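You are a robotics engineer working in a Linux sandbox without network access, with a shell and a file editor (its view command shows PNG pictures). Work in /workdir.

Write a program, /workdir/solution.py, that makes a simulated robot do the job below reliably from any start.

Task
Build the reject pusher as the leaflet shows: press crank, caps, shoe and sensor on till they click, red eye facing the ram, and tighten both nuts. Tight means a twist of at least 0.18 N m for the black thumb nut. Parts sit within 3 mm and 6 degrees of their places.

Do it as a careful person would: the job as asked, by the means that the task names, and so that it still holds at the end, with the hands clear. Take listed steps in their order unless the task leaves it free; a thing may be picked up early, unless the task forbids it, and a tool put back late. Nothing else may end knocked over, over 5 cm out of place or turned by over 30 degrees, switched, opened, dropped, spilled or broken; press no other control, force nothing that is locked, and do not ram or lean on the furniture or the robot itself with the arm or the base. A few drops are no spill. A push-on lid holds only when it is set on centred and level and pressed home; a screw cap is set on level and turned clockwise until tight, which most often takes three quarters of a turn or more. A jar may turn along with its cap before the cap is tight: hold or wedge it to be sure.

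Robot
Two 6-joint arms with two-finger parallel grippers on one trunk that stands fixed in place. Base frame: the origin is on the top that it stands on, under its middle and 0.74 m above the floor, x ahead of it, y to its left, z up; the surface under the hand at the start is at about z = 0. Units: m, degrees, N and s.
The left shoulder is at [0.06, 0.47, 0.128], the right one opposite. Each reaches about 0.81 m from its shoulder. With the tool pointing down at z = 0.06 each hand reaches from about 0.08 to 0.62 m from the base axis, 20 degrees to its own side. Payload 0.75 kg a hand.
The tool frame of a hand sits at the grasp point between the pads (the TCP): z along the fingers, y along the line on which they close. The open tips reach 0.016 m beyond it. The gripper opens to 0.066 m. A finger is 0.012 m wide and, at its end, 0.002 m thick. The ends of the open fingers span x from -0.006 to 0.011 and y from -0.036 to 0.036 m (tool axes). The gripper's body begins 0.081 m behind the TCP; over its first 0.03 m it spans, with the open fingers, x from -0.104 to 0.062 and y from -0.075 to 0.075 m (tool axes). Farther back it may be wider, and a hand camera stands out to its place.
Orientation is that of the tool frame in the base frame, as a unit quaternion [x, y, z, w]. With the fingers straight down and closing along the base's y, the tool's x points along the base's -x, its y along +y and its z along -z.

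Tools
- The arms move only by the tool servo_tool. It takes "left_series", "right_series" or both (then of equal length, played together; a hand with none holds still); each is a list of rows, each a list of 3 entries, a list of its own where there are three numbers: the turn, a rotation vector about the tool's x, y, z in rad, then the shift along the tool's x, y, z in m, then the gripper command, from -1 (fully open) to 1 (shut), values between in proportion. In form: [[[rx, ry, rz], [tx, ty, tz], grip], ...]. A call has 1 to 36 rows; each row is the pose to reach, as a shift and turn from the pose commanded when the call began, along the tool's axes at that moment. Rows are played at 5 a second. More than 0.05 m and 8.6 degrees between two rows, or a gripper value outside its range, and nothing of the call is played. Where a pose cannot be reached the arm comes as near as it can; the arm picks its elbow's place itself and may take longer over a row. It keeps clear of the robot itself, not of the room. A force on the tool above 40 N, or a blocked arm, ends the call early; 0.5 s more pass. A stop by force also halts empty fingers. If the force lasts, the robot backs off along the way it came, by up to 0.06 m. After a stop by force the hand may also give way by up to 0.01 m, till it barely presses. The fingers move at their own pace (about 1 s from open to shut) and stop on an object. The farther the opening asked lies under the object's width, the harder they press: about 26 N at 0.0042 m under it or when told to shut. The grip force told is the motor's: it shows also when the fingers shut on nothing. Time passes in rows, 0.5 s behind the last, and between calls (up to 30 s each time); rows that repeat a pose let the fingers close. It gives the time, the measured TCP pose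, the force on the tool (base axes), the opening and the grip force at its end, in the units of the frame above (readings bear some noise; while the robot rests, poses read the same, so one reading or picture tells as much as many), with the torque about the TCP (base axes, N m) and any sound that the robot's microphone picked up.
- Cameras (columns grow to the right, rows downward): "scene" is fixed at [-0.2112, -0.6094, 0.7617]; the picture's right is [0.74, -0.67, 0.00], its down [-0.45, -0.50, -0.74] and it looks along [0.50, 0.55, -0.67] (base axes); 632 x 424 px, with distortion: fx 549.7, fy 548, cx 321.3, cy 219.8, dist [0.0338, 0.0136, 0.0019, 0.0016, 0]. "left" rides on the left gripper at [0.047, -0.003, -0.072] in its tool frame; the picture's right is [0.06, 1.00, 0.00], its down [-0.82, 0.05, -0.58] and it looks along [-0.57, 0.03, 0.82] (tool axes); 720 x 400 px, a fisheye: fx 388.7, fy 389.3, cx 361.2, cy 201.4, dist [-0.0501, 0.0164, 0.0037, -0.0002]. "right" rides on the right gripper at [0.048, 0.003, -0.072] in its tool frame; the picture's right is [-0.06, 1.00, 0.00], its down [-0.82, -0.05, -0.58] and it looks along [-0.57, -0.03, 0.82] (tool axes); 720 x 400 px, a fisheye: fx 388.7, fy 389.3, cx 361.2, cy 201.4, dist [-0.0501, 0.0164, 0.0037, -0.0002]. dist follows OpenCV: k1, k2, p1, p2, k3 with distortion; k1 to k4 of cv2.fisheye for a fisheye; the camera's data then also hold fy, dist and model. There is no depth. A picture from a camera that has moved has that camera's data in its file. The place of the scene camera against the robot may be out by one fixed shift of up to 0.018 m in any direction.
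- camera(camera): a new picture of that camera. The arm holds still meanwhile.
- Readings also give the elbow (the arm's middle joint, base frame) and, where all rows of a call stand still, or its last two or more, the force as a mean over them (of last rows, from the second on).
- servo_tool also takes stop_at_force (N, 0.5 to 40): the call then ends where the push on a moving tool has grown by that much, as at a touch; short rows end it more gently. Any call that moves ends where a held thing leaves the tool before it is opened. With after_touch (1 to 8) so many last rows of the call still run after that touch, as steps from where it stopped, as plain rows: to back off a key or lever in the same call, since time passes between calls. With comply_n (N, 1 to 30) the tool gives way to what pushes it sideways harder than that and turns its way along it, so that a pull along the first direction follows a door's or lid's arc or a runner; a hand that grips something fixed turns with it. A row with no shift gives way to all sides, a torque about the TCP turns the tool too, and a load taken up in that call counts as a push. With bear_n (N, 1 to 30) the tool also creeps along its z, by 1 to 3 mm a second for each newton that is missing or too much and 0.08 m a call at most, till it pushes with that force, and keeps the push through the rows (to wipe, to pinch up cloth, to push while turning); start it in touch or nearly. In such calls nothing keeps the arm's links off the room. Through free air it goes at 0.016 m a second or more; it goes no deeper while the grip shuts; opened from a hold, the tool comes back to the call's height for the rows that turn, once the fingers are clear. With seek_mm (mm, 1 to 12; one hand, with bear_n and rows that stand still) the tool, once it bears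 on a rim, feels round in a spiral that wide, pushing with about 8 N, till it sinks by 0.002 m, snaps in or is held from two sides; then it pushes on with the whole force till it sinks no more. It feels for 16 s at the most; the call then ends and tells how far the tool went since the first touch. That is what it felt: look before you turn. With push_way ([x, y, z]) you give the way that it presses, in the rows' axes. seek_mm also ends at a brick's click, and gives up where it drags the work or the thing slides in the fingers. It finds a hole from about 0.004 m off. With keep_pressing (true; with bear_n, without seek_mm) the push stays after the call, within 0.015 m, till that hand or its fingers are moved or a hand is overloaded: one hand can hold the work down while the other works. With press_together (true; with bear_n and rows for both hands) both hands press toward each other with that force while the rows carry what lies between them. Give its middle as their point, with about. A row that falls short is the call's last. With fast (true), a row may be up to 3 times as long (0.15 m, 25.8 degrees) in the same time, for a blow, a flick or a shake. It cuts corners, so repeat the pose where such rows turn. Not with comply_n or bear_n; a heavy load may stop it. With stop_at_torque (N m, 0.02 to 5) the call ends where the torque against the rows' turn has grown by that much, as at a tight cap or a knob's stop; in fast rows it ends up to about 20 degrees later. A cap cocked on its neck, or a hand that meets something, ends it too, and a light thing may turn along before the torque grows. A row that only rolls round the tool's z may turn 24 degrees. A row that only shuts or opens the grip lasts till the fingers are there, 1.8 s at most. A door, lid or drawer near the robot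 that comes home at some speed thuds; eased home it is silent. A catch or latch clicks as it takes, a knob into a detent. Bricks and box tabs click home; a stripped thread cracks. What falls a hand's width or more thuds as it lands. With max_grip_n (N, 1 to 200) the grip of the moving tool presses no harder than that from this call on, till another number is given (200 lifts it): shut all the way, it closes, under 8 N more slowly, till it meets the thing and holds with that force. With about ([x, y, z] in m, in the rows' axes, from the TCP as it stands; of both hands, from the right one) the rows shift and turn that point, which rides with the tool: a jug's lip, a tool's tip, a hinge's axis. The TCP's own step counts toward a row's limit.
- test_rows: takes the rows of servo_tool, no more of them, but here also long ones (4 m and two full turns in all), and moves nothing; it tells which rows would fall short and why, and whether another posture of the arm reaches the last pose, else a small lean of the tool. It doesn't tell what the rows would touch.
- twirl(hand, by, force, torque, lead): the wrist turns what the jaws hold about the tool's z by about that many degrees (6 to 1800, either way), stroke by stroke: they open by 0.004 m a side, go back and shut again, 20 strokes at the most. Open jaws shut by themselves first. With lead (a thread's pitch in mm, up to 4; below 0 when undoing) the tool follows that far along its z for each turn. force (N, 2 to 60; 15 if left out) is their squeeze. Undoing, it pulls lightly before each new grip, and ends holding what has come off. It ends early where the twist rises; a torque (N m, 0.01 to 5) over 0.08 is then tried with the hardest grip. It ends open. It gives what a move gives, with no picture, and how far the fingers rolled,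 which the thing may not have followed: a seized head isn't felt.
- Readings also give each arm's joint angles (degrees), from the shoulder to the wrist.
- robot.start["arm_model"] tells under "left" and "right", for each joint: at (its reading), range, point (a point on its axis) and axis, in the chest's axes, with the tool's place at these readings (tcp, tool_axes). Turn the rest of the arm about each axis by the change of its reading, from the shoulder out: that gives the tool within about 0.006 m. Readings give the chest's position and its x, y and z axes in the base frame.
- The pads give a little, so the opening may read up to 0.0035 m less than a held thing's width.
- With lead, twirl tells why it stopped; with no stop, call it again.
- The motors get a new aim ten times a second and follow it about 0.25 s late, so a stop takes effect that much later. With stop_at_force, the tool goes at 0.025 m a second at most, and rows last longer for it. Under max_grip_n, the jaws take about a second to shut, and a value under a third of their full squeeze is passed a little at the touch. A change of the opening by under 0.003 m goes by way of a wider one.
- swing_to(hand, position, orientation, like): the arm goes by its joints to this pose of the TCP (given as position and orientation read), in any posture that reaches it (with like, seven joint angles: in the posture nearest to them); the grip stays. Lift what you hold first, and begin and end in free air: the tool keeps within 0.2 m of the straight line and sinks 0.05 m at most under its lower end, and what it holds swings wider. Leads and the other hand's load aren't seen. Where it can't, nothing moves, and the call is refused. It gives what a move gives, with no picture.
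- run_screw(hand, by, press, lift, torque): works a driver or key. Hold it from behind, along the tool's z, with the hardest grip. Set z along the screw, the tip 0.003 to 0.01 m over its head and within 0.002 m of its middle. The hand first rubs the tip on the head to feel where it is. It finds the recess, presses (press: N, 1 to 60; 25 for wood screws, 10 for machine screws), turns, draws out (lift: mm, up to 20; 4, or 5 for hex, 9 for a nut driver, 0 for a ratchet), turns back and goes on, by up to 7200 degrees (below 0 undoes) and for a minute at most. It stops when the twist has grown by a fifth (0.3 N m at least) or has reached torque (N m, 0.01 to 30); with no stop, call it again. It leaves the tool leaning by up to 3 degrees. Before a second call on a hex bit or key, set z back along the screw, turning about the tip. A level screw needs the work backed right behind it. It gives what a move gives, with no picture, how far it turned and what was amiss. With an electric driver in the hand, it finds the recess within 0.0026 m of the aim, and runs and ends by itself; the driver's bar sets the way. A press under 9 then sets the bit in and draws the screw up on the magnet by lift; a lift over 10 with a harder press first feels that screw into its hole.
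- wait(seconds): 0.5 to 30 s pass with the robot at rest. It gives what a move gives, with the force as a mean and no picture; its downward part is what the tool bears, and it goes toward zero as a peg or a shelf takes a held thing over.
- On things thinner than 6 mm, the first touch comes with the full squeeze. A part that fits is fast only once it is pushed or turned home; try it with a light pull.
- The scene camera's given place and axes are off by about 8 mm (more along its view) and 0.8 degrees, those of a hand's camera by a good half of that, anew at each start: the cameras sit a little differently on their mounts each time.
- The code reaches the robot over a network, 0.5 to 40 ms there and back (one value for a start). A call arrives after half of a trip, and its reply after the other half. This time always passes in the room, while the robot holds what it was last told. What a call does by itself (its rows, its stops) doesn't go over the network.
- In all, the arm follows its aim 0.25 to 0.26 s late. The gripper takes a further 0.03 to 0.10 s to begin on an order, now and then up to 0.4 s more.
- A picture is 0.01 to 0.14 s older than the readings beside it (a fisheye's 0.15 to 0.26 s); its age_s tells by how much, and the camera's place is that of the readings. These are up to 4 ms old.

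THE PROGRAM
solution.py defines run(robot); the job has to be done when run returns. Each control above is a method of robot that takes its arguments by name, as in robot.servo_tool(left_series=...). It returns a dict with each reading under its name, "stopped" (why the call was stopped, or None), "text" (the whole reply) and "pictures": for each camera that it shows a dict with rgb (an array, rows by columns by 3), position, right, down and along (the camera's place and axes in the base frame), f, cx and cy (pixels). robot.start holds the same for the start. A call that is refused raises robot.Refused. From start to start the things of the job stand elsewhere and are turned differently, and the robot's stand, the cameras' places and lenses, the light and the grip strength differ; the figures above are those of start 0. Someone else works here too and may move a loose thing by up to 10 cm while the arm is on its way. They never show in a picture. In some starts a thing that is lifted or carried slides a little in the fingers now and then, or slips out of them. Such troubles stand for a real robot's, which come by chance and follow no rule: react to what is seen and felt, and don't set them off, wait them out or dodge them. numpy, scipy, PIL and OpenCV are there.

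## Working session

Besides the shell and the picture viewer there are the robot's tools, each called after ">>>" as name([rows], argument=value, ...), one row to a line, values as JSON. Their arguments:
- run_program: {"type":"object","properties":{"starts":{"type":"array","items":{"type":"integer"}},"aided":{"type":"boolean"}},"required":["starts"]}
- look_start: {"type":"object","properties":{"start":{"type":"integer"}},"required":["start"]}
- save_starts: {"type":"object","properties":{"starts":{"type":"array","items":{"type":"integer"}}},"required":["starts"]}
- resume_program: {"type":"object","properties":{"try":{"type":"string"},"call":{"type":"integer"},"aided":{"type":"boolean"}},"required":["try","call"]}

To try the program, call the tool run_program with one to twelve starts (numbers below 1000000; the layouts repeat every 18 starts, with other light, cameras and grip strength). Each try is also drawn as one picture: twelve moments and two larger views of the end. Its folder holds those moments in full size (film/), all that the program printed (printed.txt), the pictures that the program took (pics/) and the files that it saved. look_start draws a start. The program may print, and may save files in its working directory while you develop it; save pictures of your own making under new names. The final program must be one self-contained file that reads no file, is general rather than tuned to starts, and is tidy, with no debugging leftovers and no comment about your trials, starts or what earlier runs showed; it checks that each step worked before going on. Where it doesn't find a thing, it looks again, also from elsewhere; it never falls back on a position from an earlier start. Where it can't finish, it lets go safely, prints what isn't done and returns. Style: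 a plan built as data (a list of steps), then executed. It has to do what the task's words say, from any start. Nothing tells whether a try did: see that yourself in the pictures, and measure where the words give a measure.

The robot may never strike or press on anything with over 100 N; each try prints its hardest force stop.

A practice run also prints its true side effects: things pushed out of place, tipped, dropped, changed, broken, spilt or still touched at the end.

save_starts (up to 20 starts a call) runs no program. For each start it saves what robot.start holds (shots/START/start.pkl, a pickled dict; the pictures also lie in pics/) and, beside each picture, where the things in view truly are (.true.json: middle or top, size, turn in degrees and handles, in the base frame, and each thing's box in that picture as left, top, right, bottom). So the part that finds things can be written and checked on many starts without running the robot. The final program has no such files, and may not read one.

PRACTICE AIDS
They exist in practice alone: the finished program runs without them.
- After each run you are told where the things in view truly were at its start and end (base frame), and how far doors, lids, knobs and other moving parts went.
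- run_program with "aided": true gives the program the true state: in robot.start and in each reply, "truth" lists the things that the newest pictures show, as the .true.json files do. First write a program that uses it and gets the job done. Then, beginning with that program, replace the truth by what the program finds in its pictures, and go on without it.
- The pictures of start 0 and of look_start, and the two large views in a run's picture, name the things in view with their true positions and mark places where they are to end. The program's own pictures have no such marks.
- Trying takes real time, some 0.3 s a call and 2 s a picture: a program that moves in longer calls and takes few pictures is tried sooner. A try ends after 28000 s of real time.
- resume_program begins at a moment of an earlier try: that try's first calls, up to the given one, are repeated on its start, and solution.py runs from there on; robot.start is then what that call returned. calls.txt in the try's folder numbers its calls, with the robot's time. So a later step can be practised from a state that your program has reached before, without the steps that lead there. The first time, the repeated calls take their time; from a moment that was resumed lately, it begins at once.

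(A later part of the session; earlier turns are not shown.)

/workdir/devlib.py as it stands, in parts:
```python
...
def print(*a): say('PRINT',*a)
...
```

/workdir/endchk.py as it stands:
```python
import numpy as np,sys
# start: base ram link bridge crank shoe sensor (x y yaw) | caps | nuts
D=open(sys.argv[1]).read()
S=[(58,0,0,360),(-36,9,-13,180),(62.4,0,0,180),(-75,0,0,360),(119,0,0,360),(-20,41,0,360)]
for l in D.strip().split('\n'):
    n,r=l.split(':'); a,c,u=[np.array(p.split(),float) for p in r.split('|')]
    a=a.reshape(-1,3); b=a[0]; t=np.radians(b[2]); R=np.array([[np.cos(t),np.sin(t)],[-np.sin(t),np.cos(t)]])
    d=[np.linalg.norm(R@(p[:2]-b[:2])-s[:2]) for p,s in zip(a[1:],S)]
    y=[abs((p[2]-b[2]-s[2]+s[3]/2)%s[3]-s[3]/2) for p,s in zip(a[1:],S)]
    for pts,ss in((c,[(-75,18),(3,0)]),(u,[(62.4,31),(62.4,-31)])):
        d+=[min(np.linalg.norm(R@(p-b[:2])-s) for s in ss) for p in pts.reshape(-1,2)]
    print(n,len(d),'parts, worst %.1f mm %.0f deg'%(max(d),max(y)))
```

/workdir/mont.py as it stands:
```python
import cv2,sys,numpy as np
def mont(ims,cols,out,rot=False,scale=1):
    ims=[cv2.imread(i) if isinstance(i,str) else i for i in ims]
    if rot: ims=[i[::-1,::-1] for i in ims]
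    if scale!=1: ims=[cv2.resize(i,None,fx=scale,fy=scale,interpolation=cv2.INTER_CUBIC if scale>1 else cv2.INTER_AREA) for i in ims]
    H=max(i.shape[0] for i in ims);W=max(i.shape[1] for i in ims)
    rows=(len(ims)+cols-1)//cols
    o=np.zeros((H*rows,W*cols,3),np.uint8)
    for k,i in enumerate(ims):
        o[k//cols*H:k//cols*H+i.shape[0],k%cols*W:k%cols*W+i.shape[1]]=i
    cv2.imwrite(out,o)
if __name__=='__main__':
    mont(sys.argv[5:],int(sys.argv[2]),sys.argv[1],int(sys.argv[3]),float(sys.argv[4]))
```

>>> run_program(starts=[192,145,131,98,101,104,105,160,107,103])

```text
start 192: the program ran to its end; ended at 1614 s after 1414 calls; force stops 0; side effects: none; picture: runs/053_start192/film.png
truly, at the start (base frame, m): pusher base with its motor middle [0.224, 0.031, 0.034], turned 28.0 degrees; green ram middle [0.326, 0.489, 0.018], turned 5.0 degrees; purple link middle [0.303, 0.266, 0.019], turned -90.0 degrees; white bridge middle [0.17, -0.375, 0.005], turned -88.0 degrees; pink crank disc middle [0.172, 0.311, 0.021], turned 83.0 degrees; yellow pin cap middle [0.174, -0.119, 0.007], turned 68.0 degrees; yellow pin cap middle [0.192, -0.316, 0.015], turned -55.0 degrees; black thumb nut middle [0.242, -0.236, 0.016], turned -63.0 degrees; black thumb nut middle [0.134, -0.285, 0.008], turned 79.0 degrees; pink pusher shoe middle [0.345, -0.181, 0.018], turned 172.0 degrees; blue sensor middle [0.393, 0.367, 0.016], turned 88.0 degrees; leaflet middle [0.547, 0.104, 0.133], turned -105.0 degrees; left parts board of the reject pusher middle [0.263, 0.314, 0.008], turned -90.0 degrees; right parts board of the reject pusher middle [0.263, -0.246, 0.004], turned -90.0 degrees
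truly, at the end (base frame, m): pusher base with its motor middle [0.224, 0.032, 0.034], turned 29.0 degrees; green ram middle [0.275, 0.06, 0.046], turned 29.0 degrees; purple link middle [0.188, 0.023, 0.052], turned 16.0 degrees; white bridge middle [0.278, 0.062, 0.053], turned -151.0 degrees; pink crank disc middle [0.158, -0.004, 0.05], turned 30.0 degrees; yellow pin cap middle [0.149, 0.012, 0.063], turned 24.0 degrees; yellow pin cap middle [0.227, 0.034, 0.063], turned -7.0 degrees; black thumb nut middle [0.264, 0.089, 0.066], turned -121.0 degrees; black thumb nut middle [0.293, 0.034, 0.066], turned 5.0 degrees; pink pusher shoe middle [0.329, 0.09, 0.058], turned 29.0 degrees; blue sensor middle [0.187, 0.058, 0.034], turned 29.0 degrees; left parts board of the reject pusher middle [0.263, 0.314, 0.008], turned -90.0 degrees; right parts board of the reject pusher middle [0.263, -0.246, 0.004], turned -90.0 degrees; leaflet middle [0.547, 0.104, 0.133], turned -105.0 degrees
first nut: it is not where it was seen

start 145: the program ran to its end; ended at 1544 s after 1320 calls; force stops 0; side effects: none; picture: runs/053_start145/film.png
truly, at the start (base frame, m): pusher base with its motor middle [0.226, -0.003, 0.034], turned -87.0 degrees; green ram middle [0.118, 0.27, 0.023], turned 128.0 degrees; purple link middle [0.277, 0.243, 0.019], turned -98.0 degrees; white bridge middle [0.352, 0.023, 0.005], turned 143.0 degrees; pink crank disc middle [0.364, 0.269, 0.014], turned -120.0 degrees; yellow pin cap middle [0.175, -0.19, 0.015], turned 40.0 degrees; yellow pin cap middle [0.267, -0.414, 0.007], turned 20.0 degrees; black thumb nut middle [0.317, -0.414, 0.012], turned 5.0 degrees; black thumb nut middle [0.371, -0.215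, 0.008], turned 84.0 degrees; pink pusher shoe middle [0.188, -0.367, 0.018], turned 134.0 degrees; blue sensor middle [0.229, 0.341, 0.024], turned -61.0 degrees; leaflet middle [0.539, -0.084, 0.133], turned -97.0 degrees; left parts board of the reject pusher middle [0.243, 0.296, 0.008], turned -98.0 degrees; right parts board of the reject pusher middle [0.252, -0.289, 0.004], turned -94.0 degrees
truly, at the end (base frame, m): pusher base with its motor middle [0.226, -0.004, 0.034], turned -87.0 degrees; green ram middle [0.228, -0.062, 0.046], turned -87.0 degrees; purple link middle [0.232, 0.033, 0.052], turned -100.0 degrees; white bridge middle [0.229, -0.065, 0.053], turned -87.0 degrees; pink crank disc middle [0.222, 0.071, 0.05], turned -88.0 degrees; yellow pin cap middle [0.24, 0.072, 0.063], turned -76.0 degrees; yellow pin cap middle [0.226, -0.007, 0.063], turned 17.0 degrees; black thumb nut middle [0.198, -0.067, 0.066], turned -100.0 degrees; black thumb nut middle [0.26, -0.064, 0.066], turned 129.0 degrees; pink pusher shoe middle [0.231, -0.123, 0.058], turned -87.0 degrees; blue sensor middle [0.265, 0.018, 0.034], turned -87.0 degrees; right parts board of the reject pusher middle [0.252, -0.289, 0.004], turned -94.0 degrees; left parts board of the reject pusher middle [0.243, 0.296, 0.008], turned -98.0 degrees; leaflet middle [0.539, -0.084, 0.133], turned -97.0 degrees
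second nut: the fingers did not get round it

start 131: the program ran to its end; ended at 1567 s after 1473 calls; force stops 0; side effects: none; picture: runs/053_start131/film.png
truly, at the start (base frame, m): pusher base with its motor middle [0.281, 0.029, 0.034], turned -82.0 degrees; green ram middle [0.313, 0.432, 0.025], turned 64.0 degrees; purple link middle [0.309, 0.269, 0.019], turned -93.0 degrees; white bridge middle [0.126, -0.112, 0.005], turned 26.0 degrees; pink crank disc middle [0.071, 0.308, 0.014], turned -77.0 degrees; yellow pin cap middle [0.401, -0.145, 0.009], turned 161.0 degrees; yellow pin cap middle [0.362, -0.329, 0.007], turned -167.0 degrees; black thumb nut middle [0.468, -0.236, 0.008], turned -42.0 degrees; black thumb nut middle [0.053, -0.206, 0.008], turned -74.0 degrees; pink pusher shoe middle [0.215, -0.208, 0.018], turned -166.0 degrees; blue sensor middle [0.143, 0.145, 0.016], turned 1.0 degrees; leaflet middle [0.522, 0.045, 0.133], turned -90.0 degrees; left parts board of the reject pusher middle [0.272, 0.32, 0.008], turned -93.0 degrees; right parts board of the reject pusher middle [0.263, -0.246, 0.004], turned -90.0 degrees
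truly, at the end (base frame, m): pusher base with its motor middle [0.28, 0.028, 0.034], turned -83.0 degrees; green ram middle [0.288, -0.029, 0.046], turned -83.0 degrees; purple link middle [0.285, 0.065, 0.052], turned -96.0 degrees; white bridge middle [0.288, -0.034, 0.053], turned 97.0 degrees; pink crank disc middle [0.271, 0.102, 0.05], turned -84.0 degrees; yellow pin cap middle [0.289, 0.104, 0.063], turned -15.0 degrees; yellow pin cap middle [0.281, 0.026, 0.063], turned -125.0 degrees; black thumb nut middle [0.319, -0.03, 0.066], turned -138.0 degrees; black thumb nut middle [0.257, -0.038, 0.066], turned -151.0 degrees; pink pusher shoe middle [0.295, -0.089, 0.058], turned -83.0 degrees; blue sensor middle [0.319, 0.053, 0.034], turned -83.0 degrees; left parts board of the reject pusher middle [0.272, 0.32, 0.008], turned -93.0 degrees; right parts board of the reject pusher middle [0.263, -0.246, 0.004], turned -90.0 degrees; leaflet middle [0.522, 0.045, 0.133], turned -90.0 degrees
bridge: it has moved
bridge: it is not where it was seen

start 98: the program ran to its end; ended at 1556 s after 790 calls; force stops 0; side effects: none; picture: runs/053_start98/film.png
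truly, at the start (base frame, m): pusher base with its motor middle [0.263, -0.016, 0.034], turned -90.0 degrees; green ram middle [0.161, 0.203, 0.018], turned -90.0 degrees; purple link middle [0.303, 0.216, 0.019], turned -90.0 degrees; white bridge middle [0.415, -0.321, 0.005], turned -36.0 degrees; pink crank disc middle [0.356, 0.39, 0.019], turned -169.0 degrees; yellow pin cap middle [0.277, -0.316, 0.015], turned -59.0 degrees; yellow pin cap middle [0.179, -0.256, 0.015], turned 156.0 degrees; black thumb nut middle [0.359, -0.158, 0.008], turned -72.0 degrees; black thumb nut middle [0.227, -0.196, 0.016], turned 133.0 degrees; pink pusher shoe middle [0.231, -0.264, 0.018], turned 89.0 degrees; blue sensor middle [0.21, 0.285, 0.024], turned -166.0 degrees; leaflet middle [0.517, -0.012, 0.133], turned -91.0 degrees; left parts board of the reject pusher middle [0.263, 0.264, 0.008], turned -90.0 degrees; right parts board of the reject pusher middle [0.263, -0.296, 0.004], turned -90.0 degrees
truly, at the end (base frame, m): pusher base with its motor middle [0.264, -0.017, 0.034], turned -90.0 degrees; green ram middle [0.264, -0.074, 0.046], turned -90.0 degrees; purple link middle [0.273, 0.019, 0.052], turned -103.0 degrees; white bridge middle [0.265, -0.079, 0.053], turned -90.0 degrees; pink crank disc middle [0.264, 0.058, 0.05], turned -90.0 degrees; yellow pin cap middle [0.264, -0.019, 0.063], turned -18.0 degrees; yellow pin cap middle [0.282, 0.058, 0.063], turned -74.0 degrees; black thumb nut middle [0.295, -0.079, 0.066], turned -25.0 degrees; black thumb nut middle [0.233, -0.079, 0.066], turned 82.0 degrees; pink pusher shoe middle [0.264, -0.135, 0.058], turned -90.0 degrees; blue sensor middle [0.305, 0.003, 0.034], turned -90.0 degrees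; right parts board of the reject pusher middle [0.263, -0.296, 0.004], turned -90.0 degrees; left parts board of the reject pusher middle [0.263, 0.264, 0.008], turned -90.0 degrees; leaflet middle [0.517, -0.012, 0.133], turned -91.0 degrees
crank: it has moved
crank: it is not where it was seen

start 101: the program ran to its end; ended at 1261 s after 992 calls; force stops 0; side effects: none; picture: runs/053_start101/film.png
truly, at the start (base frame, m): pusher base with its motor middle [0.268, 0.022, 0.034], turned -83.0 degrees; green ram middle [0.09, 0.217, 0.018], turned -117.0 degrees; purple link middle [0.303, 0.266, 0.019], turned -90.0 degrees; white bridge middle [0.228, -0.321, 0.013], turned 151.0 degrees; pink crank disc middle [0.453, 0.326, 0.014], turned -122.0 degrees; yellow pin cap middle [0.289, -0.419, 0.007], turned 46.0 degrees; yellow pin cap middle [0.139, -0.217, 0.007], turned -173.0 degrees; black thumb nut middle [0.253, -0.227, 0.016], turned -176.0 degrees; black thumb nut middle [0.116, -0.159, 0.008], turned 165.0 degrees; pink pusher shoe middle [0.053, -0.184, 0.01], turned -13.0 degrees; blue sensor middle [0.211, 0.431, 0.016], turned 84.0 degrees; leaflet middle [0.548, 0.035, 0.133], turned -98.0 degrees; right parts board of the reject pusher middle [0.263, -0.246, 0.004], turned -90.0 degrees; left parts board of the reject pusher middle [0.263, 0.314, 0.008], turned -90.0 degrees
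truly, at the end (base frame, m): pusher base with its motor middle [0.267, 0.021, 0.034], turned -84.0 degrees; green ram middle [0.274, -0.035, 0.046], turned -84.0 degrees; purple link middle [0.272, 0.058, 0.052], turned -97.0 degrees; white bridge middle [0.274, -0.041, 0.053], turned 96.0 degrees; pink crank disc middle [0.259, 0.096, 0.05], turned -84.0 degrees; yellow pin cap middle [0.268, 0.019, 0.063], turned 116.0 degrees; yellow pin cap middle [0.277, 0.098, 0.063], turned 28.0 degrees; black thumb nut middle [0.305, -0.037, 0.066], turned -153.0 degrees; black thumb nut middle [0.243, -0.044, 0.066], turned 132.0 degrees; pink pusher shoe middle [0.28, -0.096, 0.058], turned -84.0 degrees; blue sensor middle [0.306, 0.046, 0.034], turned -84.0 degrees; left parts board of the reject pusher middle [0.263, 0.314, 0.008], turned -90.0 degrees; right parts board of the reject pusher middle [0.263, -0.246, 0.004], turned -90.0 degrees; leaflet middle [0.548, 0.035, 0.133], turned -98.0 degrees

start 104: the program ran to its end; ended at 1557 s after 1331 calls; force stops 0; side effects: none; picture: runs/053_start104/film.png
truly, at the start (base frame, m): pusher base with its motor middle [0.285, -0.019, 0.034], turned -78.0 degrees; green ram middle [0.051, 0.264, 0.018], turned -83.0 degrees; purple link middle [0.303, 0.216, 0.019], turned -90.0 degrees; white bridge middle [0.18, -0.232, 0.013], turned 59.0 degrees; pink crank disc middle [0.137, 0.186, 0.014], turned -110.0 degrees; yellow pin cap middle [0.435, -0.33, 0.007], turned 29.0 degrees; yellow pin cap middle [0.194, -0.313, 0.015], turned -27.0 degrees; black thumb nut middle [0.076, -0.146, 0.008], turned -170.0 degrees; black thumb nut middle [0.323, -0.327, 0.016], turned 166.0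 degrees; pink pusher shoe middle [0.268, -0.47, 0.01], turned -125.0 degrees; blue sensor middle [0.29, 0.381, 0.016], turned -106.0 degrees; left parts board of the reject pusher middle [0.263, 0.264, 0.008], turned -90.0 degrees; leaflet middle [0.529, 0.033, 0.133], turned -77.0 degrees; right parts board of the reject pusher middle [0.263, -0.296, 0.004], turned -90.0 degrees
truly, at the end (base frame, m): pusher base with its motor middle [0.284, -0.019, 0.034], turned -79.0 degrees; green ram middle [0.296, -0.076, 0.046], turned -78.0 degrees; purple link middle [0.286, 0.018, 0.052], turned -91.0 degrees; white bridge middle [0.296, -0.079, 0.053], turned -79.0 degrees; pink crank disc middle [0.269, 0.055, 0.05], turned -78.0 degrees; yellow pin cap middle [0.285, -0.022, 0.063], turned 81.0 degrees; yellow pin cap middle [0.287, 0.058, 0.063], turned -163.0 degrees; black thumb nut middle [0.266, -0.086, 0.066], turned 133.0 degrees; black thumb nut middle [0.327, -0.074, 0.066], turned -146.0 degrees; pink pusher shoe middle [0.308, -0.135, 0.058], turned -78.0 degrees; blue sensor middle [0.32, 0.009, 0.034], turned -79.0 degrees; right parts board of the reject pusher middle [0.263, -0.296, 0.004], turned -90.0 degrees; left parts board of the reject pusher middle [0.263, 0.264, 0.008], turned -90.0 degrees; leaflet middle [0.529, 0.033, 0.133], turned -77.0 degrees
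crank cap: it has moved
crank cap: it is not where it was seen

start 105: the program ran to its end; ended at 1581 s after 1240 calls; force stops 0; side effects: none; picture: runs/053_start105/film.png
truly, at the start (base frame, m): pusher base with its motor middle [0.263, -0.016, 0.034], turned -90.0 degrees; green ram middle [0.164, 0.14, 0.016], turned -2.0 degrees; purple link middle [0.304, 0.225, 0.019], turned -90.0 degrees; white bridge middle [0.31, -0.213, 0.013], turned 71.0 degrees; pink crank disc middle [0.024, 0.192, 0.014], turned -140.0 degrees; yellow pin cap middle [0.404, -0.366, 0.007], turned -131.0 degrees; yellow pin cap middle [0.166, -0.235, 0.01], turned -86.0 degrees; black thumb nut middle [0.302, -0.467, 0.008], turned 98.0 degrees; black thumb nut middle [0.058, -0.263, 0.008], turned 46.0 degrees; pink pusher shoe middle [0.231, -0.443, 0.01], turned 122.0 degrees; blue sensor middle [0.07, 0.264, 0.016], turned 3.0 degrees; leaflet middle [0.524, -0.086, 0.133], turned -98.0 degrees; left parts board of the reject pusher middle [0.263, 0.272, 0.008], turned -90.0 degrees; right parts board of the reject pusher middle [0.257, -0.305, 0.004], turned -93.0 degrees
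truly, at the end (base frame, m): pusher base with its motor middle [0.262, -0.016, 0.034], turned -90.0 degrees; green ram middle [0.262, -0.074, 0.046], turned -90.0 degrees; purple link middle [0.271, 0.02, 0.052], turned -103.0 degrees; white bridge middle [0.263, -0.078, 0.053], turned 90.0 degrees; pink crank disc middle [0.263, 0.058, 0.05], turned -90.0 degrees; yellow pin cap middle [0.262, -0.019, 0.063], turned -67.0 degrees; yellow pin cap middle [0.281, 0.058, 0.063], turned -171.0 degrees; black thumb nut middle [0.231, -0.078, 0.066], turned 128.0 degrees; black thumb nut middle [0.293, -0.079, 0.066], turned 22.0 degrees; pink pusher shoe middle [0.262, -0.135, 0.058], turned -90.0 degrees; blue sensor middle [0.303, 0.003, 0.034], turned -90.0 degrees; right parts board of the reject pusher middle [0.257, -0.305, 0.004], turned -93.0 degrees; left parts board of the reject pusher middle [0.263, 0.272, 0.008], turned -90.0 degrees; leaflet middle [0.524, -0.086, 0.133], turned -98.0 degrees
shoe: it is not where it was seen

start 160: the program ran to its end; ended at 1737 s after 1622 calls; force stops 0; side effects: none; picture: runs/053_start160/film.png
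truly, at the start (base frame, m): pusher base with its motor middle [0.149, -0.014, 0.034], turned 79.0 degrees; green ram middle [0.034, 0.199, 0.018], turned 18.0 degrees; purple link middle [0.303, 0.216, 0.019], turned -90.0 degrees; white bridge middle [0.173, -0.227, 0.011], turned 180.0 degrees; pink crank disc middle [0.111, 0.333, 0.014], turned 95.0 degrees; yellow pin cap middle [0.368, -0.272, 0.007], turned 152.0 degrees; yellow pin cap middle [0.376, -0.161, 0.007], turned -66.0 degrees; black thumb nut middle [0.372, 0.021, 0.008], turned -118.0 degrees; black thumb nut middle [0.244, -0.459, 0.008], turned 82.0 degrees; pink pusher shoe middle [0.356, -0.365, 0.016], turned -78.0 degrees; blue sensor middle [0.219, 0.439, 0.016], turned 154.0 degrees; leaflet middle [0.507, -0.07, 0.133], turned -90.0 degrees; left parts board of the reject pusher middle [0.263, 0.264, 0.008], turned -90.0 degrees; right parts board of the reject pusher middle [0.263, -0.296, 0.004], turned -90.0 degrees
truly, at the end (base frame, m): pusher base with its motor middle [0.149, -0.014, 0.034], turned 79.0 degrees; green ram middle [0.161, 0.044, 0.046], turned 79.0 degrees; purple link middle [0.133, -0.047, 0.052], turned 66.0 degrees; white bridge middle [0.161, 0.048, 0.053], turned -101.0 degrees; pink crank disc middle [0.134, -0.087, 0.05], turned 79.0 degrees; yellow pin cap middle [0.15, -0.01, 0.063], turned 70.0 degrees; yellow pin cap middle [0.117, -0.084, 0.063], turned -140.0 degrees; black thumb nut middle [0.131, 0.053, 0.066], turned -94.0 degrees; black thumb nut middle [0.192, 0.041, 0.066], turned -110.0 degrees; pink pusher shoe middle [0.172, 0.104, 0.058], turned 79.0 degrees; blue sensor middle [0.105, -0.025, 0.034], turned 79.0 degrees; right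 parts board of the reject pusher middle [0.263, -0.296, 0.004], turned -90.0 degrees; left parts board of the reject pusher middle [0.263, 0.264, 0.008], turned -90.0 degrees; leaflet middle [0.507, -0.07, 0.133], turned -90.0 degrees
bridge: it is not where it was seen

start 107: the program ran to its end; ended at 1400 s after 1454 calls; force stops 0; side effects: none; picture: runs/053_start107/film.png
truly, at the start (base frame, m): pusher base with its motor middle [0.272, 0.042, 0.034], turned -90.0 degrees; green ram middle [0.026, 0.301, 0.018], turned 53.0 degrees; purple link middle [0.303, 0.266, 0.019], turned -90.0 degrees; white bridge middle [0.381, -0.178, 0.005], turned -179.0 degrees; pink crank disc middle [0.253, 0.489, 0.014], turned -177.0 degrees; yellow pin cap middle [0.38, -0.058, 0.007], turned 162.0 degrees; yellow pin cap middle [0.288, -0.245, 0.015], turned 150.0 degrees; black thumb nut middle [0.095, -0.32, 0.008], turned 46.0 degrees; black thumb nut middle [0.248, -0.405, 0.008], turned -168.0 degrees; pink pusher shoe middle [0.114, -0.052, 0.01], turned 171.0 degrees; blue sensor middle [0.186, 0.115, 0.016], turned -6.0 degrees; right parts board of the reject pusher middle [0.263, -0.246, 0.004], turned -90.0 degrees; leaflet middle [0.539, 0.093, 0.133], turned -90.0 degrees; left parts board of the reject pusher middle [0.263, 0.314, 0.008], turned -90.0 degrees
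truly, at the end (base frame, m): pusher base with its motor middle [0.272, 0.041, 0.034], turned -90.0 degrees; green ram middle [0.272, -0.016, 0.046], turned -90.0 degrees; purple link middle [0.282, 0.077, 0.052], turned -103.0 degrees; white bridge middle [0.272, -0.021, 0.053], turned 90.0 degrees; pink crank disc middle [0.273, 0.116, 0.05], turned -90.0 degrees; yellow pin cap middle [0.291, 0.116, 0.063], turned -44.0 degrees; yellow pin cap middle [0.272, 0.039, 0.063], turned 168.0 degrees; black thumb nut middle [0.303, -0.021, 0.066], turned 65.0 degrees; black thumb nut middle [0.241, -0.02, 0.066], turned -154.0 degrees; pink pusher shoe middle [0.272, -0.077, 0.058], turned -90.0 degrees; blue sensor middle [0.313, 0.061, 0.034], turned -90.0 degrees; left parts board of the reject pusher middle [0.263, 0.314, 0.008], turned -90.0 degrees; right parts board of the reject pusher middle [0.263, -0.246, 0.004], turned -90.0 degrees; leaflet middle [0.539, 0.093, 0.133], turned -90.0 degrees

start 103: the program ran to its end; ended at 1634 s after 1329 calls; force stops 0; side effects: none; picture: runs/053_start103/film.png
truly, at the start (base frame, m): pusher base with its motor middle [0.277, 0.017, 0.034], turned -90.0 degrees; green ram middle [0.132, 0.28, 0.024], turned -35.0 degrees; purple link middle [0.287, 0.278, 0.019], turned -88.0 degrees; white bridge middle [0.075, -0.191, 0.005], turned -141.0 degrees; pink crank disc middle [0.521, 0.377, 0.014], turned -135.0 degrees; yellow pin cap middle [0.304, -0.387, 0.007], turned -140.0 degrees; yellow pin cap middle [0.423, -0.257, 0.007], turned -6.0 degrees; black thumb nut middle [0.245, -0.403, 0.008], turned 11.0 degrees; black thumb nut middle [0.163, -0.283, 0.008], turned -90.0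 degrees; pink pusher shoe middle [0.105, -0.073, 0.01], turned -124.0 degrees; blue sensor middle [0.084, 0.058, 0.016], turned -109.0 degrees; leaflet middle [0.514, 0.018, 0.133], turned -100.0 degrees; right parts board of the reject pusher middle [0.263, -0.246, 0.004], turned -90.0 degrees; left parts board of the reject pusher middle [0.245, 0.325, 0.008], turned -88.0 degrees
truly, at the end (base frame, m): pusher base with its motor middle [0.277, 0.017, 0.034], turned -91.0 degrees; green ram middle [0.277, -0.041, 0.046], turned -90.0 degrees; purple link middle [0.286, 0.053, 0.052], turned -104.0 degrees; white bridge middle [0.277, -0.045, 0.053], turned 90.0 degrees; pink crank disc middle [0.278, 0.092, 0.05], turned -91.0 degrees; yellow pin cap middle [0.277, 0.014, 0.063], turned -86.0 degrees; yellow pin cap middle [0.296, 0.092, 0.063], turned -110.0 degrees; black thumb nut middle [0.245, -0.045, 0.066], turned 38.0 degrees; black thumb nut middle [0.307, -0.045, 0.066], turned -42.0 degrees; pink pusher shoe middle [0.276, -0.102, 0.058], turned -91.0 degrees; blue sensor middle [0.318, 0.036, 0.034], turned -90.0 degrees; left parts board of the reject pusher middle [0.245, 0.325, 0.008], turned -88.0 degrees; right parts board of the reject pusher middle [0.263, -0.246, 0.004], turned -90.0 degrees; leaflet middle [0.514, 0.018, 0.133], turned -100.0 degrees
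second nut: it has moved
second nut: it is not where it was seen
```

```bash
cd /workdir && cat > ends53.txt <<'E'
192:224 32 29 275 60 29 188 23 16 278 62 -151 158 -4 30 329 90 29 187 58 29|149 12 227 34|264 89 293 34
145:226 -4 -87 228 -62 -87 232 33 -100 229 -65 -87 222 71 -88 231 -123 -87 265 18 -87|240 72 226 -7|198 -67 260 -64
131:280 28 -83 288 -29 -83 285 65 -96 288 -34 97 271 102 -84 295 -89 -83 319 53 -83|289 104 281 26|319 -30 257 -38
98:264 -17 -90 264 -74 -90 273 19 -103 265 -79 -90 264 58 -90 264 -135 -90 305 3 -90|264 -19 282 58|295 -79 233 -79
101:267 21 -84 274 -35 -84 272 58 -97 274 -41 96 259 96 -84 280 -96 -84 306 46 -84|268 19 277 98|305 -37 243 -44
104:284 -19 -79 296 -76 -78 286 18 -91 296 -79 -79 269 55 -78 308 -135 -78 320 9 -79|285 -22 287 58|266 -86 327 -74
105:262 -16 -90 262 -74 -90 271 20 -103 263 -78 90 263 58 -90 262 -135 -90 303 3 -90|262 -19 281 58|231 -78 293 -79
160:149 -14 79 161 44 79 133 -47 66 161 48 -101 134 -87 79 172 104 79 105 -25 79|150 -10 117 -84|131 53 192 41
107:272 41 -90 272 -16 -90 282 77 -103 272 -21 90 273 116 -90 272 -77 -90 313 61 -90|291 116 272 39|303 -21 241 -20
103:277 17 -91 277 -41 -90 286 53 -104 277 -45 90 278 92 -91 276 -102 -91 318 36 -90|277 14 296 92|245 -45 307 -45
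E
python3 endchk.py ends53.txt; ls runs/053_start192; head -5 runs/053_start192/calls.txt; for s in 192 145 131 98 101 104 105 160 107 103; do echo "== $s: $(cat runs/053_start$s/printed.txt | tr '\n' ';')  clicks $(grep -ci click runs/053_start$s/calls.txt) thud $(grep -ci thud runs/053_start$s/calls.txt) crack $(grep -ci crack runs/053_start$s/calls.txt) twirl $(grep -c twirl runs/053_start$s/calls.txt)"; done
```

```text
192 10 parts, worst 1.3 mm 1 deg
145 10 parts, worst 1.3 mm 1 deg
131 10 parts, worst 1.2 mm 1 deg
98 10 parts, worst 1.1 mm 0 deg
101 10 parts, worst 1.9 mm 0 deg
104 10 parts, worst 1.5 mm 1 deg
105 10 parts, worst 1.4 mm 0 deg
160 10 parts, worst 1.4 mm 0 deg
107 10 parts, worst 1.4 mm 0 deg
103 10 parts, worst 1.2 mm 1 deg
calls.txt
film
film.png
pics
printed.txt
solution.py
1 0.1 s camera
2 2.1 s swing_to
3 2.2 s camera
4 4.3 s swing_to
5 4.3 s camera
== 192: first nut: it is not where it was seen;  clicks 0 thud 0 crack 0 twirl 0
== 145: second nut: the fingers did not get round it;  clicks 0 thud 0 crack 0 twirl 0
== 131: bridge: it has moved;bridge: it is not where it was seen;  clicks 0 thud 0 crack 0 twirl 0
== 98: crank: it has moved;crank: it is not where it was seen;  clicks 0 thud 0 crack 0 twirl 0
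== 101:   clicks 0 thud 0 crack 0 twirl 0
== 104: crank cap: it has moved;crank cap: it is not where it was seen;  clicks 0 thud 0 crack 0 twirl 0
== 105: shoe: it is not where it was seen;  clicks 0 thud 0 crack 0 twirl 0
== 160: bridge: it is not where it was seen;  clicks 0 thud 0 crack 0 twirl 0
== 107:   clicks 0 thud 0 crack 0 twirl 0
== 103: second nut: it has moved;second nut: it is not where it was seen;  clicks 0 thud 0 crack 0 twirl 0
```

View /workdir/runs/053_start145/film.png

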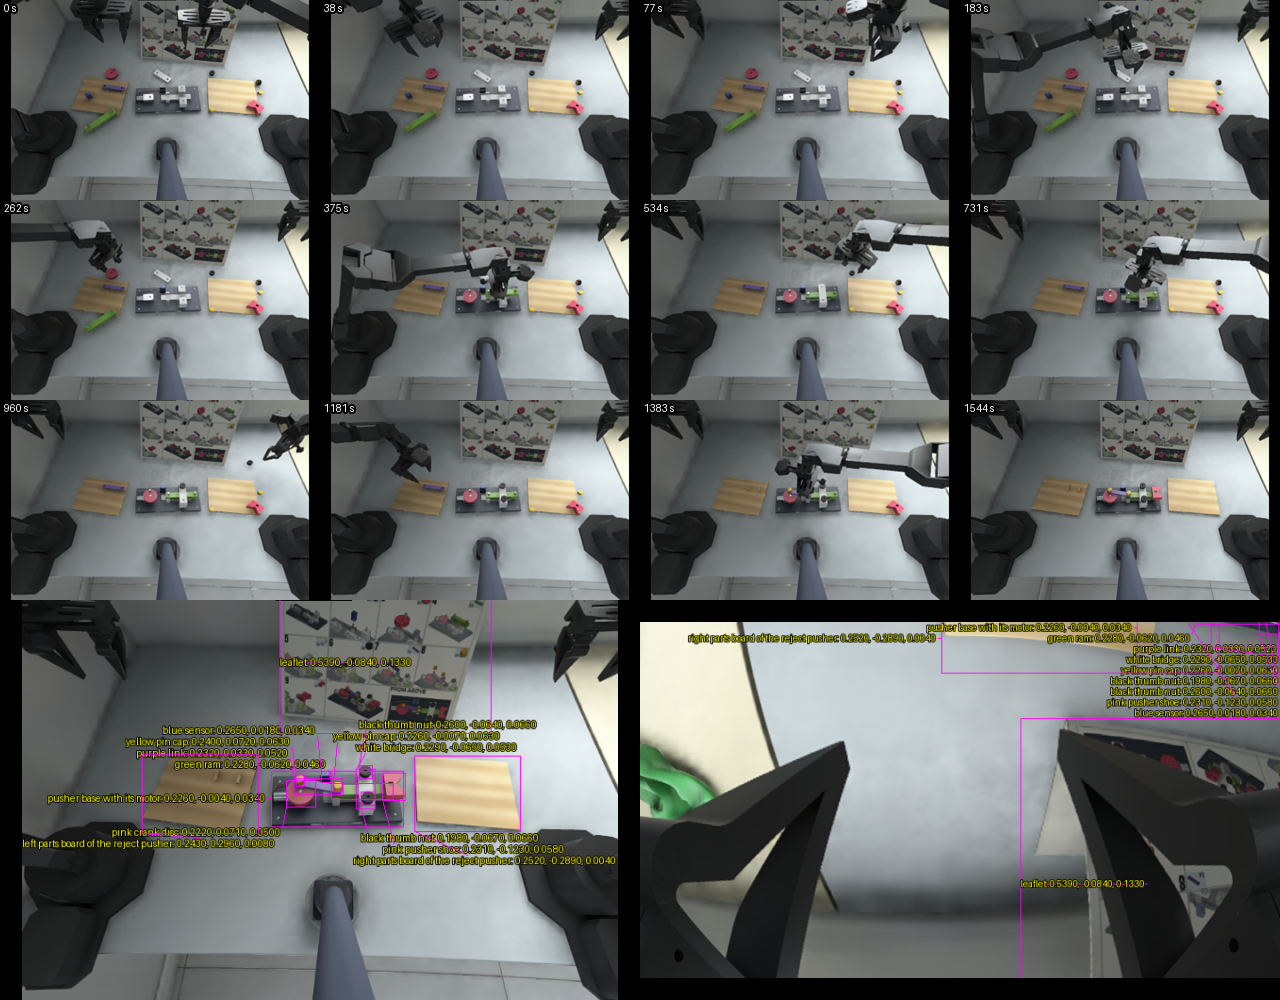

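```bash
cd /workdir && cat pv.py; ls runs/053_start145/pics | wc -l; ls runs/053_start145/pics | grep png | tr '\n' ' ' | cut -c1-3000; echo; awk '$2>860 && $2<1060' runs/053_start145/calls.txt | awk '{print $1":"$2":"$4}' | tr '\n' ' ' | cut -c1-4000
```

```text
import sys,glob,cv2
from mont import mont
ims=[]
for n in sys.argv[3:]:
    f=glob.glob(f'runs/{sys.argv[1]}/pics/{int(n):03d}_*.png')[0]; w=1440//int(sys.argv[2])
    im=cv2.resize(cv2.imread(f)[::-1,::-1],(w,w*400//720)); cv2.putText(im,f.split('/')[-1][:-4],(2,14),0,.5,(0,0,255),1); ims.append(im)
mont(ims,int(sys.argv[2]),'v/a.png')
376
000_left.png 000_right.png 000_scene.png 001_left.png 003_left.png 005_left.png 008_left.png 009_right.png 011_right.png 013_right.png 016_right.png 018_left.png 021_left.png 023_left.png 026_left.png 028_left.png 031_left.png 033_left.png 036_left.png 038_left.png 040_left.png 043_left.png 046_left.png 050_right.png 052_right.png 055_right.png 057_right.png 060_right.png 062_right.png 065_right.png 067_right.png 070_right.png 072_right.png 074_right.png 077_right.png 080_right.png 082_right.png 085_right.png 087_right.png 091_left.png 094_left.png 096_left.png 099_left.png 103_left.png 107_left.png 111_left.png 1318_right.png 1321_right.png 1326_right.png 1338_right.png 1340_right.png 1342_right.png 1344_right.png 1347_right.png 1353_right.png 1356_right.png 1359_right.png 1375_right.png 1377_right.png 150_left.png 154_left.png 160_left.png 163_left.png 168_left.png 179_left.png 181_left.png 184_left.png 186_left.png 188_left.png 191_left.png 195_left.png 200_left.png 202_left.png 207_left.png 221_left.png 223_left.png 226_left.png 231_left.png 234_left.png 286_left.png 291_left.png 296_left.png 298_left.png 305_left.png 324_right.png 326_right.png 342_right.png 344_right.png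 348_left.png 350_left.png 352_left.png 356_right.png 360_right.png 364_right.png 366_right.png 370_right.png 385_right.png 387_right.png 390_right.png 392_right.png 394_right.png 396_right.png 399_right.png 406_right.png 408_right.png 413_right.png 423_right.png 425_right.png 434_right.png 444_right.png 454_right.png 463_right.png 473_right.png 482_right.png 493_right.png 502_right.png 513_right.png 549_right.png 551_right.png 554_right.png 557_right.png 559_right.png 562_right.png 565_right.png 571_right.png 583_right.png 585_right.png 587_right.png 591_right.png 594_right.png 612_right.png 614_right.png 617_right.png 619_right.png 623_right.png 628_right.png 640_right.png 643_right.png 645_right.png 647_right.png 650_right.png 654_right.png 656_right.png 663_right.png 676_right.png 684_right.png 691_right.png 700_right.png 709_right.png 716_right.png 725_right.png 761_right.png 763_right.png 766_right.png 768_right.png 778_left.png 781_left.png 783_left.png 785_left.png 789_left.png 794_left.png 796_left.png 802_left.png 816_left.png 818_left.png 822_right.png 825_right.png 827_right.png 829_right.png 832_right.png 837_right.png 839_right.png 842_right.png 856_right.png 858_right.png 861_right.png 865_right.png 868_right.png 935_right.png 938_right.png 946_right.png 949_right.png 953_right.png 966_right.png 968_right.png 974_right.png 977_right.png 981_right.png 

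543:863.9:servo_tool 544:863.9:camera 545:865.1:servo_tool 546:866.6:servo_tool 547:866.6:camera 548:868.4:servo_tool 549:869.5:servo_tool 550:870.7:servo_tool 551:871.8:servo_tool 552:872.9:servo_tool 553:874.1:servo_tool 554:875.2:servo_tool 555:876.3:servo_tool 556:877.4:servo_tool 557:879.2:servo_tool 558:887.0:servo_tool 559:887.9:servo_tool 560:888.6:swing_to 561:889.9:servo_tool 562:890.7:swing_to 563:891.6:servo_tool 564:898.4:servo_tool 565:898.4:camera 566:904.0:servo_tool 567:904.0:camera 568:910.0:servo_tool 569:910.0:camera 570:921.0:servo_tool 571:921.0:camera 572:922.4:servo_tool 573:923.9:servo_tool 574:925.0:servo_tool 575:925.0:camera 576:926.2:servo_tool 577:927.8:servo_tool 578:929.1:servo_tool 579:930.6:servo_tool 580:930.6:camera 581:936.8:servo_tool 582:938.1:servo_tool 583:939.2:servo_tool 584:940.7:servo_tool 585:942.3:servo_tool 586:943.8:servo_tool 587:945.3:servo_tool 588:947.3:servo_tool 589:949.6:servo_tool 590:951.8:servo_tool 591:954.7:servo_tool 592:954.7:camera 593:959.5:servo_tool 594:959.5:camera 595:966.7:servo_tool 596:966.8:camera 597:978.3:servo_tool 598:978.3:camera 599:979.7:servo_tool 600:981.3:servo_tool 601:981.3:camera 602:982.7:servo_tool 603:984.0:servo_tool 604:985.7:servo_tool 605:985.8:camera 606:991.8:servo_tool 607:991.9:camera 608:993.8:servo_tool 609:995.0:servo_tool 610:996.1:servo_tool 611:997.2:servo_tool 612:998.3:servo_tool 613:999.5:servo_tool 614:999.5:camera 615:1000.9:servo_tool 616:1002.0:servo_tool 617:1003.2:servo_tool 618:1004.7:servo_tool 619:1006.2:servo_tool 620:1007.8:servo_tool 621:1009.3:servo_tool 622:1010.8:servo_tool 623:1012.4:servo_tool 624:1013.9:servo_tool 625:1016.2:servo_tool 626:1016.2:camera 627:1017.5:servo_tool 628:1018.9:servo_tool 629:1020.4:servo_tool 630:1024.1:servo_tool 631:1025.7:servo_tool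 632:1027.2:servo_tool 633:1030.9:servo_tool 634:1030.9:camera 635:1032.5:servo_tool 636:1034.0:servo_tool 637:1037.7:servo_tool 638:1039.2:servo_tool 639:1040.8:servo_tool 640:1044.5:servo_tool 641:1044.5:camera 642:1045.8:servo_tool 643:1046.9:servo_tool 644:1048.0:servo_tool 645:1049.6:servo_tool 646:1053.3:servo_tool 647:1054.8:servo_tool 648:1056.4:servo_tool 
```

```bash
cd /workdir && cat src/90_plan.py; wc -l src/*.py
```

```text
# ---------------------------------------------------------------- the steps

def get_ready(bench, _part, _tried):
    for arm in bench.arms:
        arm.find_camera()
    bench.survey(calibrate=True)


def press_on(bench, part, tried):
    move = fetch(bench, part, tried)
    arm = move.arm
    put_on(bench, part, move)
    if not arm.clicked:
        arm.press()
    if not arm.clicked:
        raise Setback('it did not click')
    let_go(bench, arm)
    confirm(bench, part, arm)
    if not arm.clicked:
        bench.loose.append(Loose(part.shape, bench.base @ part.seat))
        raise Setback('it popped loose')


def lay_on(bench, part, tried):
    move = fetch(bench, part, tried)
    put_on(bench, part, move)
    let_go(bench, move.arm)
    confirm(bench, part, move.arm)


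def lay_in_slide(bench, part, tried):
    move = fetch(bench, part, tried)
    put_on(bench, part, move)
    let_go(bench, move.arm)
    confirm(bench, part, centre_ram(bench))


def lay_on_pins(bench, part, tried):
    centre_ram(bench)
    lay_on(bench, part, tried)


def screw_on(bench, part, tried):
    if part is bench.threaded:
        arm = bench.nearest_arm((bench.base @ part.seat)[:3, 3])
    else:
        move = fetch(bench, part, tried)
        put_on(bench, part, move)
        arm, bench.threaded, bench.free_run = move.arm, part, FREE_RUN
    screw_down(bench, part, arm)
    confirm(bench, part, arm)
    bench.threaded = None


def press_home(bench, _part, _tried):
    """Presses the parts again in turn, where one has popped loose since its own step."""
    names = [name for action, name in PLAN if action is press_on]
    for name in names:
        if bench.latched < len(names):
            pinch_in_place(bench, PARTS[name], press=True)
    if bench.latched < len(names):
        raise Setback('a part has popped loose')


PLAN = [
    (get_ready, 'survey'),
    (press_on, 'sensor'),
    (press_on, 'crank'),
    (lay_in_slide, 'ram'),
    (lay_on, 'bridge'),
    (screw_on, 'first nut'),
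    (screw_on, 'second nut'),
    (lay_on_pins, 'link'),
    (press_on, 'crank cap'),
    (press_on, 'ram cap'),
    (press_on, 'shoe'),
    (press_home, 'check of the clicks'),
]
TRIES = 6


def attempt(robot, bench, action, name):
    """Does a step, again after each setback. Tells whether it got done."""
    part, tried = PARTS.get(name), []
    for count in range(TRIES):
        bench.retries = count
        try:
            if count:
                free_hands(bench)
            if part and bench.stale:
                bench.survey()
            unload(bench)
            action(bench, part, tried)
        except (Setback, robot.Refused) as setback:
            print(f'{name}: {setback}')
            bench.stale |= isinstance(setback, Lost)
        else:
            bench.mounted += (name,) if part else ()
            return True
    return False


def stand_clear(robot, bench, troubled):
    """Leaves both hands empty and away from the work."""
    for count in range(3):
        try:
            if troubled or count:
                free_hands(bench)
            unload(bench)
            for arm in bench.arms:
                bench.park(arm)
            return
        except (Setback, robot.Refused) as setback:
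            print(f'standing clear: {setback}')


def run(robot):
    bench, steps = Bench(robot), list(PLAN)
    while steps and attempt(robot, bench, *steps[0]):
        steps.pop(0)
    stand_clear(robot, bench, troubled=bool(steps))
    if steps:
        print('Not done:', ', '.join(name for _, name in steps))
   95 src/10_head.py
  134 src/20_shapes.py
   93 src/30_models.py
  102 src/35_parts.py
  273 src/40_view.py
  183 src/45_find.py
  289 src/50_arm.py
  241 src/60_plan.py
  206 src/70_bench.py
  263 src/80_work.py
  123 src/90_plan.py
 2002 total
```

```bash
cd /workdir && wc -l runs/053_start145/calls.txt; python3 - <<'E'
import glob,re
for s in (145,):
    cams=[l.split() for l in open(f'runs/053_start{s}/calls.txt') if 'camera' in l]
    pics=sorted(int(f.split('/')[-1].split('_')[0]) for f in glob.glob(f'runs/053_start{s}/pics/*.png'))
    pics=[p for p in pics if p]
    print(len(cams),len(pics))
    print([(c[1],p) for c,p in zip(cams,pics) if 880<float(c[1])<1020])
E
python3 pv.py 053_start145 3 549 551 554 557 559 562 565 571 583 585 587 591
```

```text
1320 runs/053_start145/calls.txt
185 185
[('898.4', 612), ('904.0', 614), ('910.0', 617), ('921.0', 619), ('925.0', 623), ('930.6', 628), ('954.7', 640), ('959.5', 643), ('966.8', 645), ('978.3', 647), ('981.3', 650), ('985.8', 654), ('991.9', 656), ('999.5', 663), ('1016.2', 676)]
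```

```bash
cd /workdir && python3 pv.py 053_start145 3 612 614 617 619 623 628 640 643 645 647 650 654
```

```text
(no output)
```

View /workdir/v/a.png

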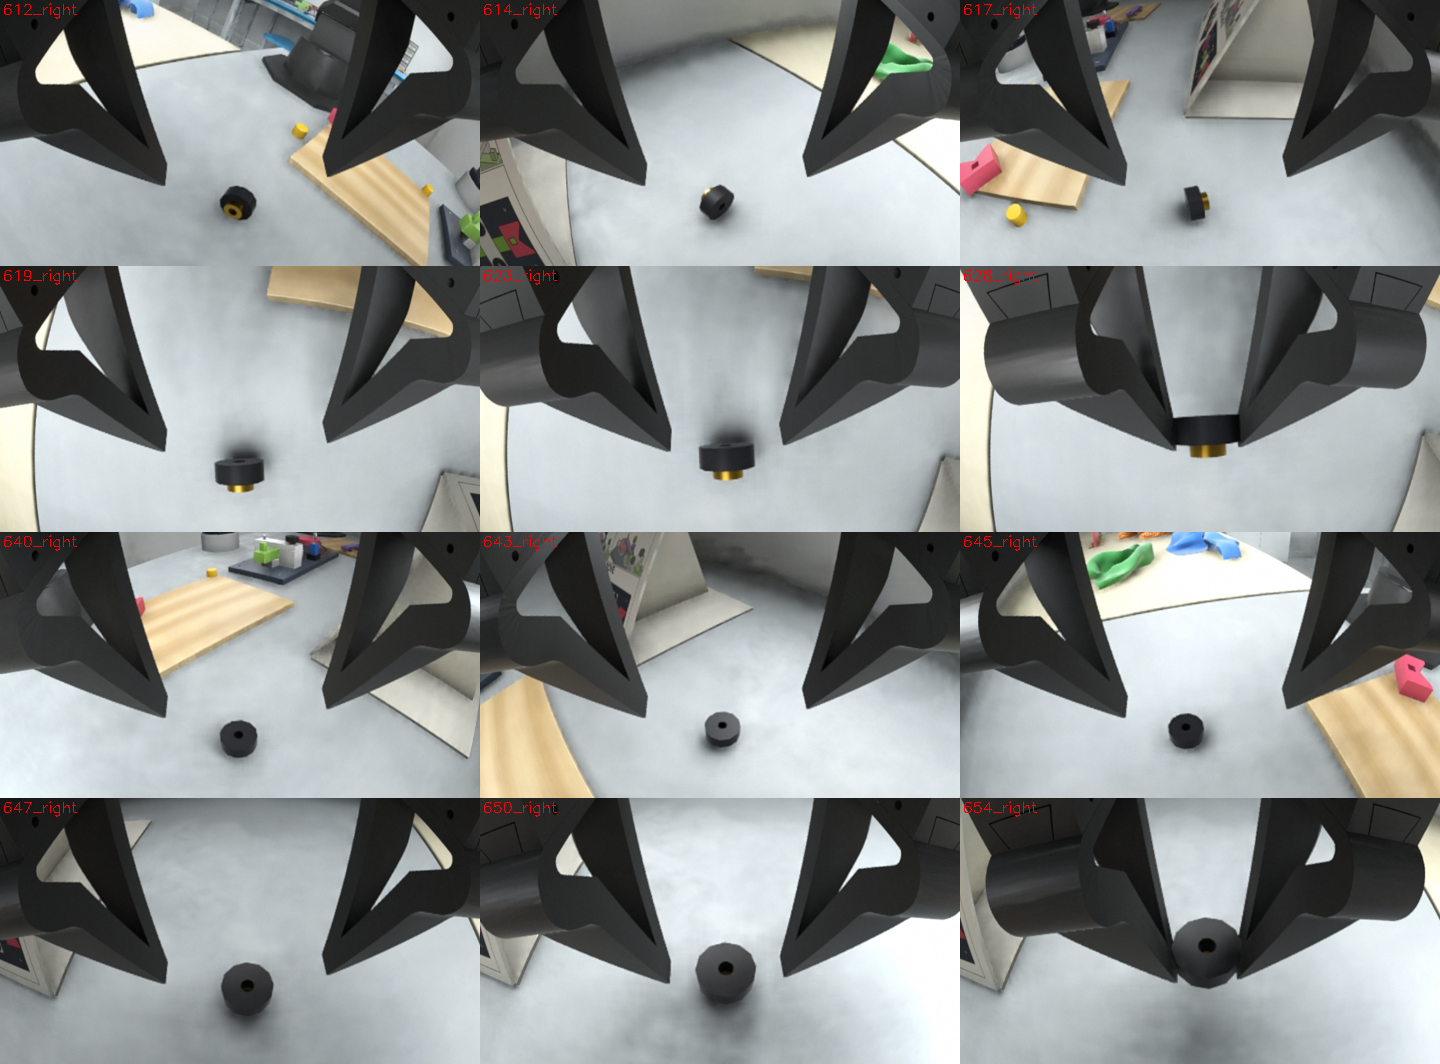

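```bash
cd /workdir && python3 pv.py 053_start145 3 549 551 554 557 559 562 565 571 583 587 591 594
```

```text
(no output)
```

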